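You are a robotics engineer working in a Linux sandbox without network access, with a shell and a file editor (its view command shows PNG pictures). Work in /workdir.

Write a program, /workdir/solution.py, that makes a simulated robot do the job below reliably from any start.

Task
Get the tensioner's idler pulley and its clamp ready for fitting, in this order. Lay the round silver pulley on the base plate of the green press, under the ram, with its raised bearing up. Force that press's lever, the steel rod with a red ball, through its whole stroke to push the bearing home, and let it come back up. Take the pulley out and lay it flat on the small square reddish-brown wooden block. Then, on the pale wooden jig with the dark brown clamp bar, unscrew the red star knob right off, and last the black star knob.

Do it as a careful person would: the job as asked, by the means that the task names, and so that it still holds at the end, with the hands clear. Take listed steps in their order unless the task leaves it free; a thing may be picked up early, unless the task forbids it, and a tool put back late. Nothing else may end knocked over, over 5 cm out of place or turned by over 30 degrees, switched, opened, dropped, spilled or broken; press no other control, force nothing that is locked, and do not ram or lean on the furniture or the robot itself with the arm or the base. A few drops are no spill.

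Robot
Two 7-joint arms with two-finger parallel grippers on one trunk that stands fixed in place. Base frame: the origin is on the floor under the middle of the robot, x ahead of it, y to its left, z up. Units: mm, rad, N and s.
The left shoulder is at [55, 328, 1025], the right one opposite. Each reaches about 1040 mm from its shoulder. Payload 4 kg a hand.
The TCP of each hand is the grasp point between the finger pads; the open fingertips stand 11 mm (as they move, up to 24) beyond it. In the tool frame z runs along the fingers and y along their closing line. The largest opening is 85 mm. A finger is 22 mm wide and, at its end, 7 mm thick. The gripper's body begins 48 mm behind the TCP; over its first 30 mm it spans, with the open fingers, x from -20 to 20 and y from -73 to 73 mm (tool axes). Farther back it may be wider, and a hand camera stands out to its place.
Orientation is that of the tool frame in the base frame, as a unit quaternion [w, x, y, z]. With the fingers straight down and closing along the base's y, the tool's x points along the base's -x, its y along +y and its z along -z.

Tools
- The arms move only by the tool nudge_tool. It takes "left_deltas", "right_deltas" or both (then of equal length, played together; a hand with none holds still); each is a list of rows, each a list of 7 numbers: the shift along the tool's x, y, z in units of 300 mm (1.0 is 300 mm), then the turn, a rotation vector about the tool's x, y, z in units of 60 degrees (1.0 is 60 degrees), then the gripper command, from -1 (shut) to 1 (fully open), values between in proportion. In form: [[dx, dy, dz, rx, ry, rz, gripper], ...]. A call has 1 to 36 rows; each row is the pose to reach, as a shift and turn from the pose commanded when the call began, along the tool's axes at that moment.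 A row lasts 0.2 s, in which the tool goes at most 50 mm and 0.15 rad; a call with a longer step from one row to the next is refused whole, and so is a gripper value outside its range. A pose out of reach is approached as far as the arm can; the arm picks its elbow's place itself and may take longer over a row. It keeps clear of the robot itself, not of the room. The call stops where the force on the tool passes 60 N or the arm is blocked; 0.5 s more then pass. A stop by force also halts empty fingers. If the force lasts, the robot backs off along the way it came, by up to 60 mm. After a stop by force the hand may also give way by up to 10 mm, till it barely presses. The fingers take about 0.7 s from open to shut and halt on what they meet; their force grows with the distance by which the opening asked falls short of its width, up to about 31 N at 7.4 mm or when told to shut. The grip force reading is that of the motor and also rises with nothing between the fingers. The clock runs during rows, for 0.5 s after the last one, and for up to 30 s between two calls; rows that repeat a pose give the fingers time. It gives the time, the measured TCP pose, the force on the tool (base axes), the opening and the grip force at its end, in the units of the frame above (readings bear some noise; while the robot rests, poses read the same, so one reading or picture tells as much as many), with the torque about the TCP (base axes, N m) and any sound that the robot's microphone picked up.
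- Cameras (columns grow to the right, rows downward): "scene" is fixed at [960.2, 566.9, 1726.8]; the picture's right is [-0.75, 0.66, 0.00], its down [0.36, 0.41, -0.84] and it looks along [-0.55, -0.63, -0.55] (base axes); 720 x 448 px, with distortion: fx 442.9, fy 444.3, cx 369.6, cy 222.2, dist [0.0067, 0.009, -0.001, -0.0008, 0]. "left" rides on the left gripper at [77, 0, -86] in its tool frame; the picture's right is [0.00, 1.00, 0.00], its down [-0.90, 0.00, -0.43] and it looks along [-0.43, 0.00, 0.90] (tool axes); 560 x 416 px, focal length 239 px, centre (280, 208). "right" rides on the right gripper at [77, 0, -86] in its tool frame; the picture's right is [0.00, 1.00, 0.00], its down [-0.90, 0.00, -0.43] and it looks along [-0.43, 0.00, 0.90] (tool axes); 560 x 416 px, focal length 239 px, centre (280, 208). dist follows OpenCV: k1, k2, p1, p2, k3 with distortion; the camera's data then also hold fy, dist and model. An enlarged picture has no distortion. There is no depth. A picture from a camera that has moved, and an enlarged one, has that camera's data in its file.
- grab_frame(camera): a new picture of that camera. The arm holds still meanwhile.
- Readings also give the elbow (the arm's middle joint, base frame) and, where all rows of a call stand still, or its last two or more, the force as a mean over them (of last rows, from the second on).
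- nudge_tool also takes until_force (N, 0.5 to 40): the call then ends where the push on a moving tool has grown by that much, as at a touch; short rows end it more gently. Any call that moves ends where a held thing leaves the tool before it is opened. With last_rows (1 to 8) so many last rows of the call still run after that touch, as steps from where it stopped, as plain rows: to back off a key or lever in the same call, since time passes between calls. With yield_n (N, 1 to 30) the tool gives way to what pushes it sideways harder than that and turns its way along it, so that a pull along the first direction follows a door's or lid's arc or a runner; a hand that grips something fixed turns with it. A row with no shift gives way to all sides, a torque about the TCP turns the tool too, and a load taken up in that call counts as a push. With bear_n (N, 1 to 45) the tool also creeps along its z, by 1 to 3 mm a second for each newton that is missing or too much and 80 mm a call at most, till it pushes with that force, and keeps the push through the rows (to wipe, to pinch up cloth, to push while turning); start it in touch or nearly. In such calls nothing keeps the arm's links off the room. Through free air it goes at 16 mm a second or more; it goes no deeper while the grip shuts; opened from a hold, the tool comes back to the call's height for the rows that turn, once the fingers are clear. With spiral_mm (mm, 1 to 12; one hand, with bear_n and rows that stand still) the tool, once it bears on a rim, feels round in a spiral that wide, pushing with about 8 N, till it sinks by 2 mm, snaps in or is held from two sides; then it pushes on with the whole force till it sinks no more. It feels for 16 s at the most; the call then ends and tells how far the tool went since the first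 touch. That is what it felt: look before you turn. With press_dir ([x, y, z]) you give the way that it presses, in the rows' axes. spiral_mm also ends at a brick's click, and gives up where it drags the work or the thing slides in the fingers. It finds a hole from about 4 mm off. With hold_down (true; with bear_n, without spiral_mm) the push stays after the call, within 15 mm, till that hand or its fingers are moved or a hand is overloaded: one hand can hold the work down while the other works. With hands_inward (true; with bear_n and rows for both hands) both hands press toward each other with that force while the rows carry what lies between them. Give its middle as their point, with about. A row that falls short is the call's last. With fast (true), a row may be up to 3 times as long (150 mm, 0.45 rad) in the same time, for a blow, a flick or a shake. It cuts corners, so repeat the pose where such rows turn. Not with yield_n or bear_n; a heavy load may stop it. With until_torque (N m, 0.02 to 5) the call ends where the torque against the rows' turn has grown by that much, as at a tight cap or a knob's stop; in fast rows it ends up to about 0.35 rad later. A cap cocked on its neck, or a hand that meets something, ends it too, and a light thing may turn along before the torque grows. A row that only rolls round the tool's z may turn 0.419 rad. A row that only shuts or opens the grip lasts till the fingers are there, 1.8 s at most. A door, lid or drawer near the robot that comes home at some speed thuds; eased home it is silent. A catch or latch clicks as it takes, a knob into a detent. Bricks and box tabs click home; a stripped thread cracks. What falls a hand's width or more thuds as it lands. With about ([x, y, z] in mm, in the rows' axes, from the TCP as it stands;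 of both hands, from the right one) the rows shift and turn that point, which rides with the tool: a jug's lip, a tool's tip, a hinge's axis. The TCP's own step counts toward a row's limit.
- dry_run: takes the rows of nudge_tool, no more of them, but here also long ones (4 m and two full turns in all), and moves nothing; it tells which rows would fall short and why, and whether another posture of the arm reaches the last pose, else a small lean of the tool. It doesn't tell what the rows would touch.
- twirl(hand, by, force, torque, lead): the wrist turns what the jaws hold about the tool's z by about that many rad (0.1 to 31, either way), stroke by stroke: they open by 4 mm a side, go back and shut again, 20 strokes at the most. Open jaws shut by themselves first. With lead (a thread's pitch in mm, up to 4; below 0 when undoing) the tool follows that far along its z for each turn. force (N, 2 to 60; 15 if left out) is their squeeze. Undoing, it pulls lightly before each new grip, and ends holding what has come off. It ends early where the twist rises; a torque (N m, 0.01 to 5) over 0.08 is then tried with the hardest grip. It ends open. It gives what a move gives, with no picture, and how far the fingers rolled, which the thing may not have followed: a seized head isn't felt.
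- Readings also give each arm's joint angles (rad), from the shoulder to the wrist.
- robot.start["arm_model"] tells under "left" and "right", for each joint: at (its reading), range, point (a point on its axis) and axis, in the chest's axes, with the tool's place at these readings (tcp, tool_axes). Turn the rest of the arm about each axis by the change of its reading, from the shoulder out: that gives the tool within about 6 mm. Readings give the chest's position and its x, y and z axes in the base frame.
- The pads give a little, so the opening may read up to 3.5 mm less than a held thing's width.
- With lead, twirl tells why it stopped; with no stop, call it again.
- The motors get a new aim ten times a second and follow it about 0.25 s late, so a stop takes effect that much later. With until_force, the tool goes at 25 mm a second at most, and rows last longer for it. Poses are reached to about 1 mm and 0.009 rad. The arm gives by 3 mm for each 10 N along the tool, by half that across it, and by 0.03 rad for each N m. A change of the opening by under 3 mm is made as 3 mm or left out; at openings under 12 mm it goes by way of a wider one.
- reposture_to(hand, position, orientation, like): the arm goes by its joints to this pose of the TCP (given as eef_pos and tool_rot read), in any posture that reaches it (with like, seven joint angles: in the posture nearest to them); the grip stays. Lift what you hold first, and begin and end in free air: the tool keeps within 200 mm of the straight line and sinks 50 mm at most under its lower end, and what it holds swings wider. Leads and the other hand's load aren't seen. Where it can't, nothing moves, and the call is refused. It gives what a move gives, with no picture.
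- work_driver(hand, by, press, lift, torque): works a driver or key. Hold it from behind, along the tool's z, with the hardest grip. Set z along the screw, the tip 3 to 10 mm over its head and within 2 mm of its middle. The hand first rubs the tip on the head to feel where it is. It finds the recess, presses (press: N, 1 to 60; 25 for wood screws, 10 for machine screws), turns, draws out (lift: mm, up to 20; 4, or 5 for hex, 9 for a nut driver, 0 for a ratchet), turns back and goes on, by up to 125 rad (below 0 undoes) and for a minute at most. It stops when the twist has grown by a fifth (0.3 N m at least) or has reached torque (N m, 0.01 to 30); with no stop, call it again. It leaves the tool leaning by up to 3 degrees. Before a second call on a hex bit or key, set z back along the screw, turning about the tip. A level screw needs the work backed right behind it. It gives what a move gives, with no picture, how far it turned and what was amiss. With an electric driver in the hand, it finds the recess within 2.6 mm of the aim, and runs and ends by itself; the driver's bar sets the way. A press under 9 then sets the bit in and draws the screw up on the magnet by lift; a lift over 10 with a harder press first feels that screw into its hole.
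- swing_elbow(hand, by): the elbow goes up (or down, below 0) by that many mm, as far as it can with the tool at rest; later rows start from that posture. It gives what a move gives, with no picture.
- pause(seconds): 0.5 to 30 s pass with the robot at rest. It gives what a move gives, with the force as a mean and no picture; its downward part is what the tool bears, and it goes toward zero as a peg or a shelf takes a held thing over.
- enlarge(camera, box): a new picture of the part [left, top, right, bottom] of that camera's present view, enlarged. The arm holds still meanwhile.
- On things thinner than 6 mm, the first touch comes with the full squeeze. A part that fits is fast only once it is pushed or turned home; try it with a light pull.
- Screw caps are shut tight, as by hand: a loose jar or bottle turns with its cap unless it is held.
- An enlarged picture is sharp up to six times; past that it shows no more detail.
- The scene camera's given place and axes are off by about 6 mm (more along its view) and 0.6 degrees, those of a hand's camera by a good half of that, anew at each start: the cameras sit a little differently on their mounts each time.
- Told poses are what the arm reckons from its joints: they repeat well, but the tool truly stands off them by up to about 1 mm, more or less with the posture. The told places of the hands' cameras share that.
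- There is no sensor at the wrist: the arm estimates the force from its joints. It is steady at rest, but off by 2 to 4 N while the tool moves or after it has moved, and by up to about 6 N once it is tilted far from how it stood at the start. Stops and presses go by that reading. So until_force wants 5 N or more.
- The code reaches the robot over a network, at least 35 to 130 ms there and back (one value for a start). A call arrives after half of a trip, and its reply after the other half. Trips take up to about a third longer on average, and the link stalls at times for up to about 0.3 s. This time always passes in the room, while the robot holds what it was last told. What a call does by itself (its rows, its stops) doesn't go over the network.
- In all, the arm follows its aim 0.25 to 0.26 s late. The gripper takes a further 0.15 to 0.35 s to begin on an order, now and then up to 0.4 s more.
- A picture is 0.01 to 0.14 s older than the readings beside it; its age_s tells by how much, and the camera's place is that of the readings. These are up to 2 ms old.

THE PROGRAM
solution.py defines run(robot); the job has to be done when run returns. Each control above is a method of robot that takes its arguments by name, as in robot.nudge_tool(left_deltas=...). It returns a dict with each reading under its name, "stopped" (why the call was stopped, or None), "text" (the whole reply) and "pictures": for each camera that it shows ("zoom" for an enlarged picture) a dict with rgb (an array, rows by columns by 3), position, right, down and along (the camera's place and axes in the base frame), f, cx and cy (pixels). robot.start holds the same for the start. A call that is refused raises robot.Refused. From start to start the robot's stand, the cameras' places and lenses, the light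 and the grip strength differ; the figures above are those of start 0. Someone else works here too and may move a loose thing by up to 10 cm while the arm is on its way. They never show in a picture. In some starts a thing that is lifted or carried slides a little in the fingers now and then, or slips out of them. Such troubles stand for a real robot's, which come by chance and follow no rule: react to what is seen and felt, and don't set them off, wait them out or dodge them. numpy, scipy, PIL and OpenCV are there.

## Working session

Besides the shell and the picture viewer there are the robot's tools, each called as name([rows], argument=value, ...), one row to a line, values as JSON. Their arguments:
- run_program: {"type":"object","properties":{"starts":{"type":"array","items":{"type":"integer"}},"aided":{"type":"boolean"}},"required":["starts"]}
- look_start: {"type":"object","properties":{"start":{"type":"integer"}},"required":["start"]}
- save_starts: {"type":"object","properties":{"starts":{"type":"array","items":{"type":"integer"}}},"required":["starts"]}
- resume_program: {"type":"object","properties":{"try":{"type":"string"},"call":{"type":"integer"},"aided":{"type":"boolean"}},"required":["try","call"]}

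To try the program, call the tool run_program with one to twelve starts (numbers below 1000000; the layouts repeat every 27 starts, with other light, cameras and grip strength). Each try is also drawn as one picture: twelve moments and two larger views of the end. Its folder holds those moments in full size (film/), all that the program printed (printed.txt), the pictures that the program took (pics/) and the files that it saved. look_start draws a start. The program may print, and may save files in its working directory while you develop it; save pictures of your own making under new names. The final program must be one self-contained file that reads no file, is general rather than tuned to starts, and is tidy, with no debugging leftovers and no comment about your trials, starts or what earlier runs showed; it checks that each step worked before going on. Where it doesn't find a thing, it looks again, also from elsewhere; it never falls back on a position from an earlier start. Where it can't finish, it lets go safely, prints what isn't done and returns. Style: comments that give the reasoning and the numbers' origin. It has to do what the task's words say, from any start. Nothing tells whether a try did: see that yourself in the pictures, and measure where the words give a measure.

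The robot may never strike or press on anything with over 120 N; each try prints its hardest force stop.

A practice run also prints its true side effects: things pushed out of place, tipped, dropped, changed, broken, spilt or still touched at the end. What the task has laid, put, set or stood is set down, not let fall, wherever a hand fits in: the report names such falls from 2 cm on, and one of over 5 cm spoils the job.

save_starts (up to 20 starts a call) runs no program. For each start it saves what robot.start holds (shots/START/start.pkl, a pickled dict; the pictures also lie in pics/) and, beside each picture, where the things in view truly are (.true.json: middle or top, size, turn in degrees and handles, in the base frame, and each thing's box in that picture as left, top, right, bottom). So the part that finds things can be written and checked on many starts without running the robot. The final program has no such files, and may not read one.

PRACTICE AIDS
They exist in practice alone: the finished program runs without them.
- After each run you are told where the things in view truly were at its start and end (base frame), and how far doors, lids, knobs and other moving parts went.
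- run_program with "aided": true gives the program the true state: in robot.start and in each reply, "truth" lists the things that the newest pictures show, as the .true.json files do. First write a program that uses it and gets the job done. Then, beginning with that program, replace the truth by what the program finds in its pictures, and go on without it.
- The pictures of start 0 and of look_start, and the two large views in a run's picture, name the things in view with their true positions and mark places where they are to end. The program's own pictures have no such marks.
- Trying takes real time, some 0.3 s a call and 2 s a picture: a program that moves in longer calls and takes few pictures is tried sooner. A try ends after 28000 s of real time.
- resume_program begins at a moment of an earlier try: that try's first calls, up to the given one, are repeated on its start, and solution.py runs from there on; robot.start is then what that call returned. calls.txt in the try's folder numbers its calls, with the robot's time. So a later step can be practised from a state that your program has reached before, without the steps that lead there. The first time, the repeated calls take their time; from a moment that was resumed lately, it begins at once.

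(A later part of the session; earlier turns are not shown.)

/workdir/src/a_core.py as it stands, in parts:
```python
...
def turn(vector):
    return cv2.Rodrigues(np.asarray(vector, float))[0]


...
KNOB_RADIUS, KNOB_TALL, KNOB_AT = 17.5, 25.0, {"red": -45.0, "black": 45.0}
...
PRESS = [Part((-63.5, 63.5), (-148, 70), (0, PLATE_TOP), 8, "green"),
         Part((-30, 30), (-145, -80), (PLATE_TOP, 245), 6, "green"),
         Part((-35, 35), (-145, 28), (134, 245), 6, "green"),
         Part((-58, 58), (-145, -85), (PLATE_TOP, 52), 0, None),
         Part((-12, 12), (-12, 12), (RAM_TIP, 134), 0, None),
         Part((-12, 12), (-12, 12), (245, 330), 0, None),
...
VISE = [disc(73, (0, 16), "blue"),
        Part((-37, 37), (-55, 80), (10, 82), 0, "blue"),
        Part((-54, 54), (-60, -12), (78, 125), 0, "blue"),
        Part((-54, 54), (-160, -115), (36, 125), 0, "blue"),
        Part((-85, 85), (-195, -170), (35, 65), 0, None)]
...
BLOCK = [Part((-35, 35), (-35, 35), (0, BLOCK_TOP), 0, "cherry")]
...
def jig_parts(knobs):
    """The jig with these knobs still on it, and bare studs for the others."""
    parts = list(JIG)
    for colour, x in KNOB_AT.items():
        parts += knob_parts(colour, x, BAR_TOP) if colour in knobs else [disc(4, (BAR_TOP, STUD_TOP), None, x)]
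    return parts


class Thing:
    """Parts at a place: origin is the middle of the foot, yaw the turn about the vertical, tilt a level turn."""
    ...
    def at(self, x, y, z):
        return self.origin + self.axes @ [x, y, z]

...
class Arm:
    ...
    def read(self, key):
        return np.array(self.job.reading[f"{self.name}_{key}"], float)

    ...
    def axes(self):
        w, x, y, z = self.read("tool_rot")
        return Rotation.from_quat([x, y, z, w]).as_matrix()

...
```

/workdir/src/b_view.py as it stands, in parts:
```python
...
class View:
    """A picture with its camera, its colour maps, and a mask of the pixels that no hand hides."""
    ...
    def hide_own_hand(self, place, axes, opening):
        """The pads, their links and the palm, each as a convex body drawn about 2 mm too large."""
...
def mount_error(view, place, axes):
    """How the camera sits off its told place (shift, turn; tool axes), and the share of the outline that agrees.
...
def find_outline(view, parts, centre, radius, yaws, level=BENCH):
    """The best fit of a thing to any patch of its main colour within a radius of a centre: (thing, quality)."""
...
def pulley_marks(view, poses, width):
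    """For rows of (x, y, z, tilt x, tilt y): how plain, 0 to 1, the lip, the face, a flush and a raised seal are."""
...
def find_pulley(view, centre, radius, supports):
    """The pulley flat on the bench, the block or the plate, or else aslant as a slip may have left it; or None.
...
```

View /workdir/pics/m0.png

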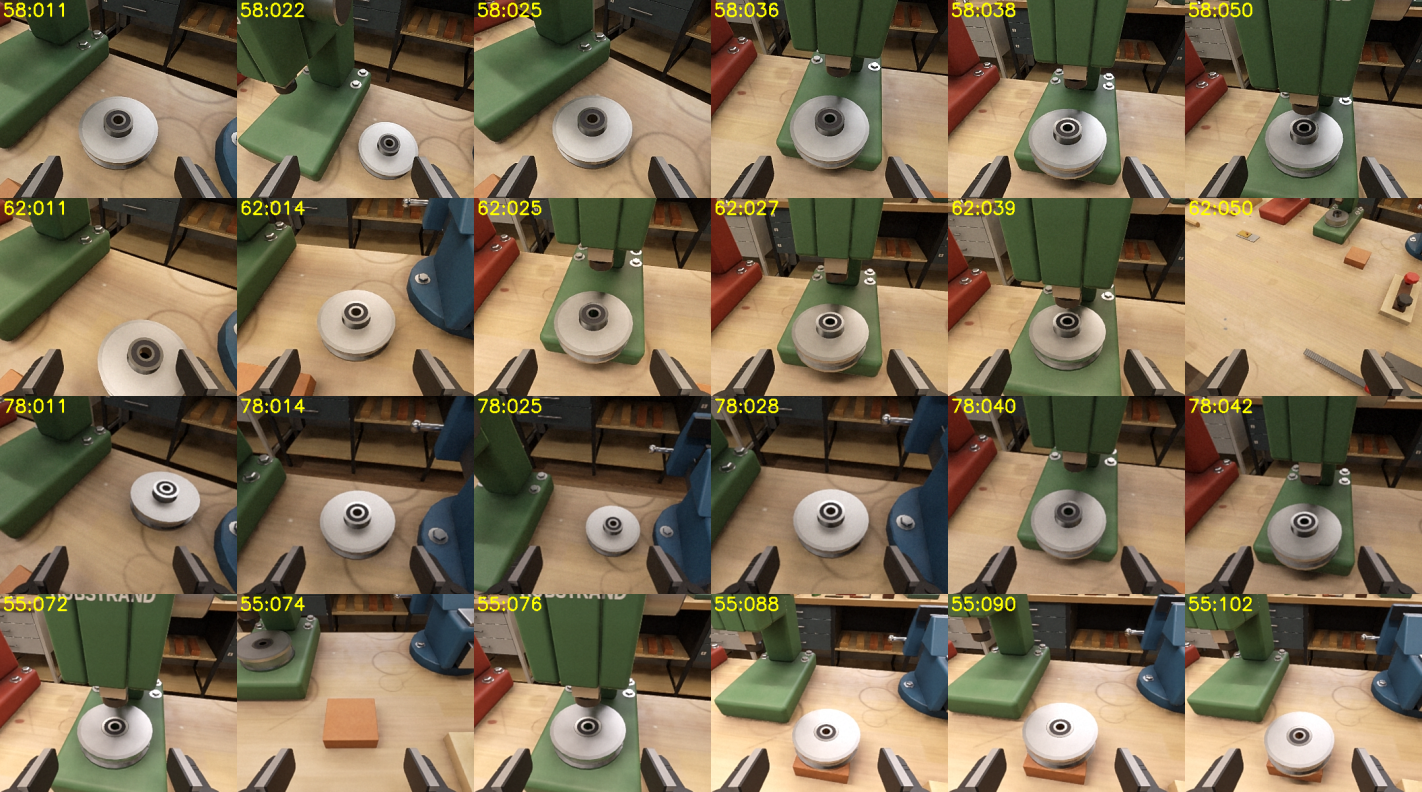

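```bash
cd /workdir && cat > dev/t22.py <<'EOF'
exec(open('dev/data.py').read()); import json
def load(run,s,n):
    f=glob.glob(f'runs/{run}_start{s}/pics/{n}_left.png')[0]; j=json.load(open(f[:-4]+'.json')); return j,np.array(Image.open(f).convert('RGB'))
def view(run,s,n,m=None):
    j,rgb=load(run,s,n); j=dict(j,rgb=rgb); V=View(j)
    C=np.column_stack([[0,1,0],[-0.90,0,-0.43],[-0.43,0,0.90]]); C=Rotation.from_matrix(C).as_matrix(); R=V.axes@C.T; p=V.eye-R@[77,0,-86]
    if m is None: m,q=mount_error(V,p,R)
    V.eye=V.eye+R@m[:3]; V.axes=turn(R@m[3:])@V.axes; V.hide_own_hand(p,R,85); return V,m,p
print(list(load('034',55,'088')[0].keys()))
A=np.array([680,-160,900.]); S=[Thing(PRESS,A),Thing(BLOCK,A+[-140,120,0]),Thing(jig_parts(KNOB_AT),A+[-310,220,0],90),Thing(VISE,A+[-340,-68,0])]
_,m,_=view('034',55,'072')
for n in('076','088','090','102'):
    V,_,p=view('034',55,n,m); t=find_pulley(V,S[1].origin if n!='076' else A,150,S); print(n,p.round(),t.origin-S[1].at(0,0,25),np.degrees(t.tilt),np.ravel(pulley_marks(V,np.r_[t.origin,t.tilt][None],1.2)))
V,_,p=view('034',55,'074',m); b,q=find_outline(V,BLOCK,S[1].origin,150,range(0,90,30)); print('block',b.origin-S[1].origin,q)
EOF
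python dev/t22.py; for a in 58:022 78:025 54:022; do python - $a <<'EOF'
import json,sys,glob
s,n=sys.argv[1].split(':'); f=glob.glob(f'/workdir/runs/034_start{s}/pics/{n}_left.json'); print(s,n,f and json.load(open(f[0]))['position'])
EOF
done
```

```text
['position', 'right', 'down', 'along', 'f', 'cx', 'cy', 'age_s']
076 [668. -90. 995.] [ 140.25 -120.5    15.  ] [0. 0.] [0.77 0.94 1.   0.23]
088 [527.  28. 999.] [ -0.25 -11.75   0.  ] [0. 0.] [0.67 1.   1.   0.2 ]
090 [526.  19. 981.] [  0.   -11.75   0.  ] [0. 0.] [0.67 1.   1.   0.18]
102 [527.  29. 999.] [-1.   -3.25  0.  ] [0. 0.] [0.67 1.   1.   0.19]
block [-0.71 -2.91  0.  ] 0.971043050289154
58 022 [545.9, -53.4, 1134.4]
78 025 [588.9, 17.8, 1134.1]
54 022 []
```

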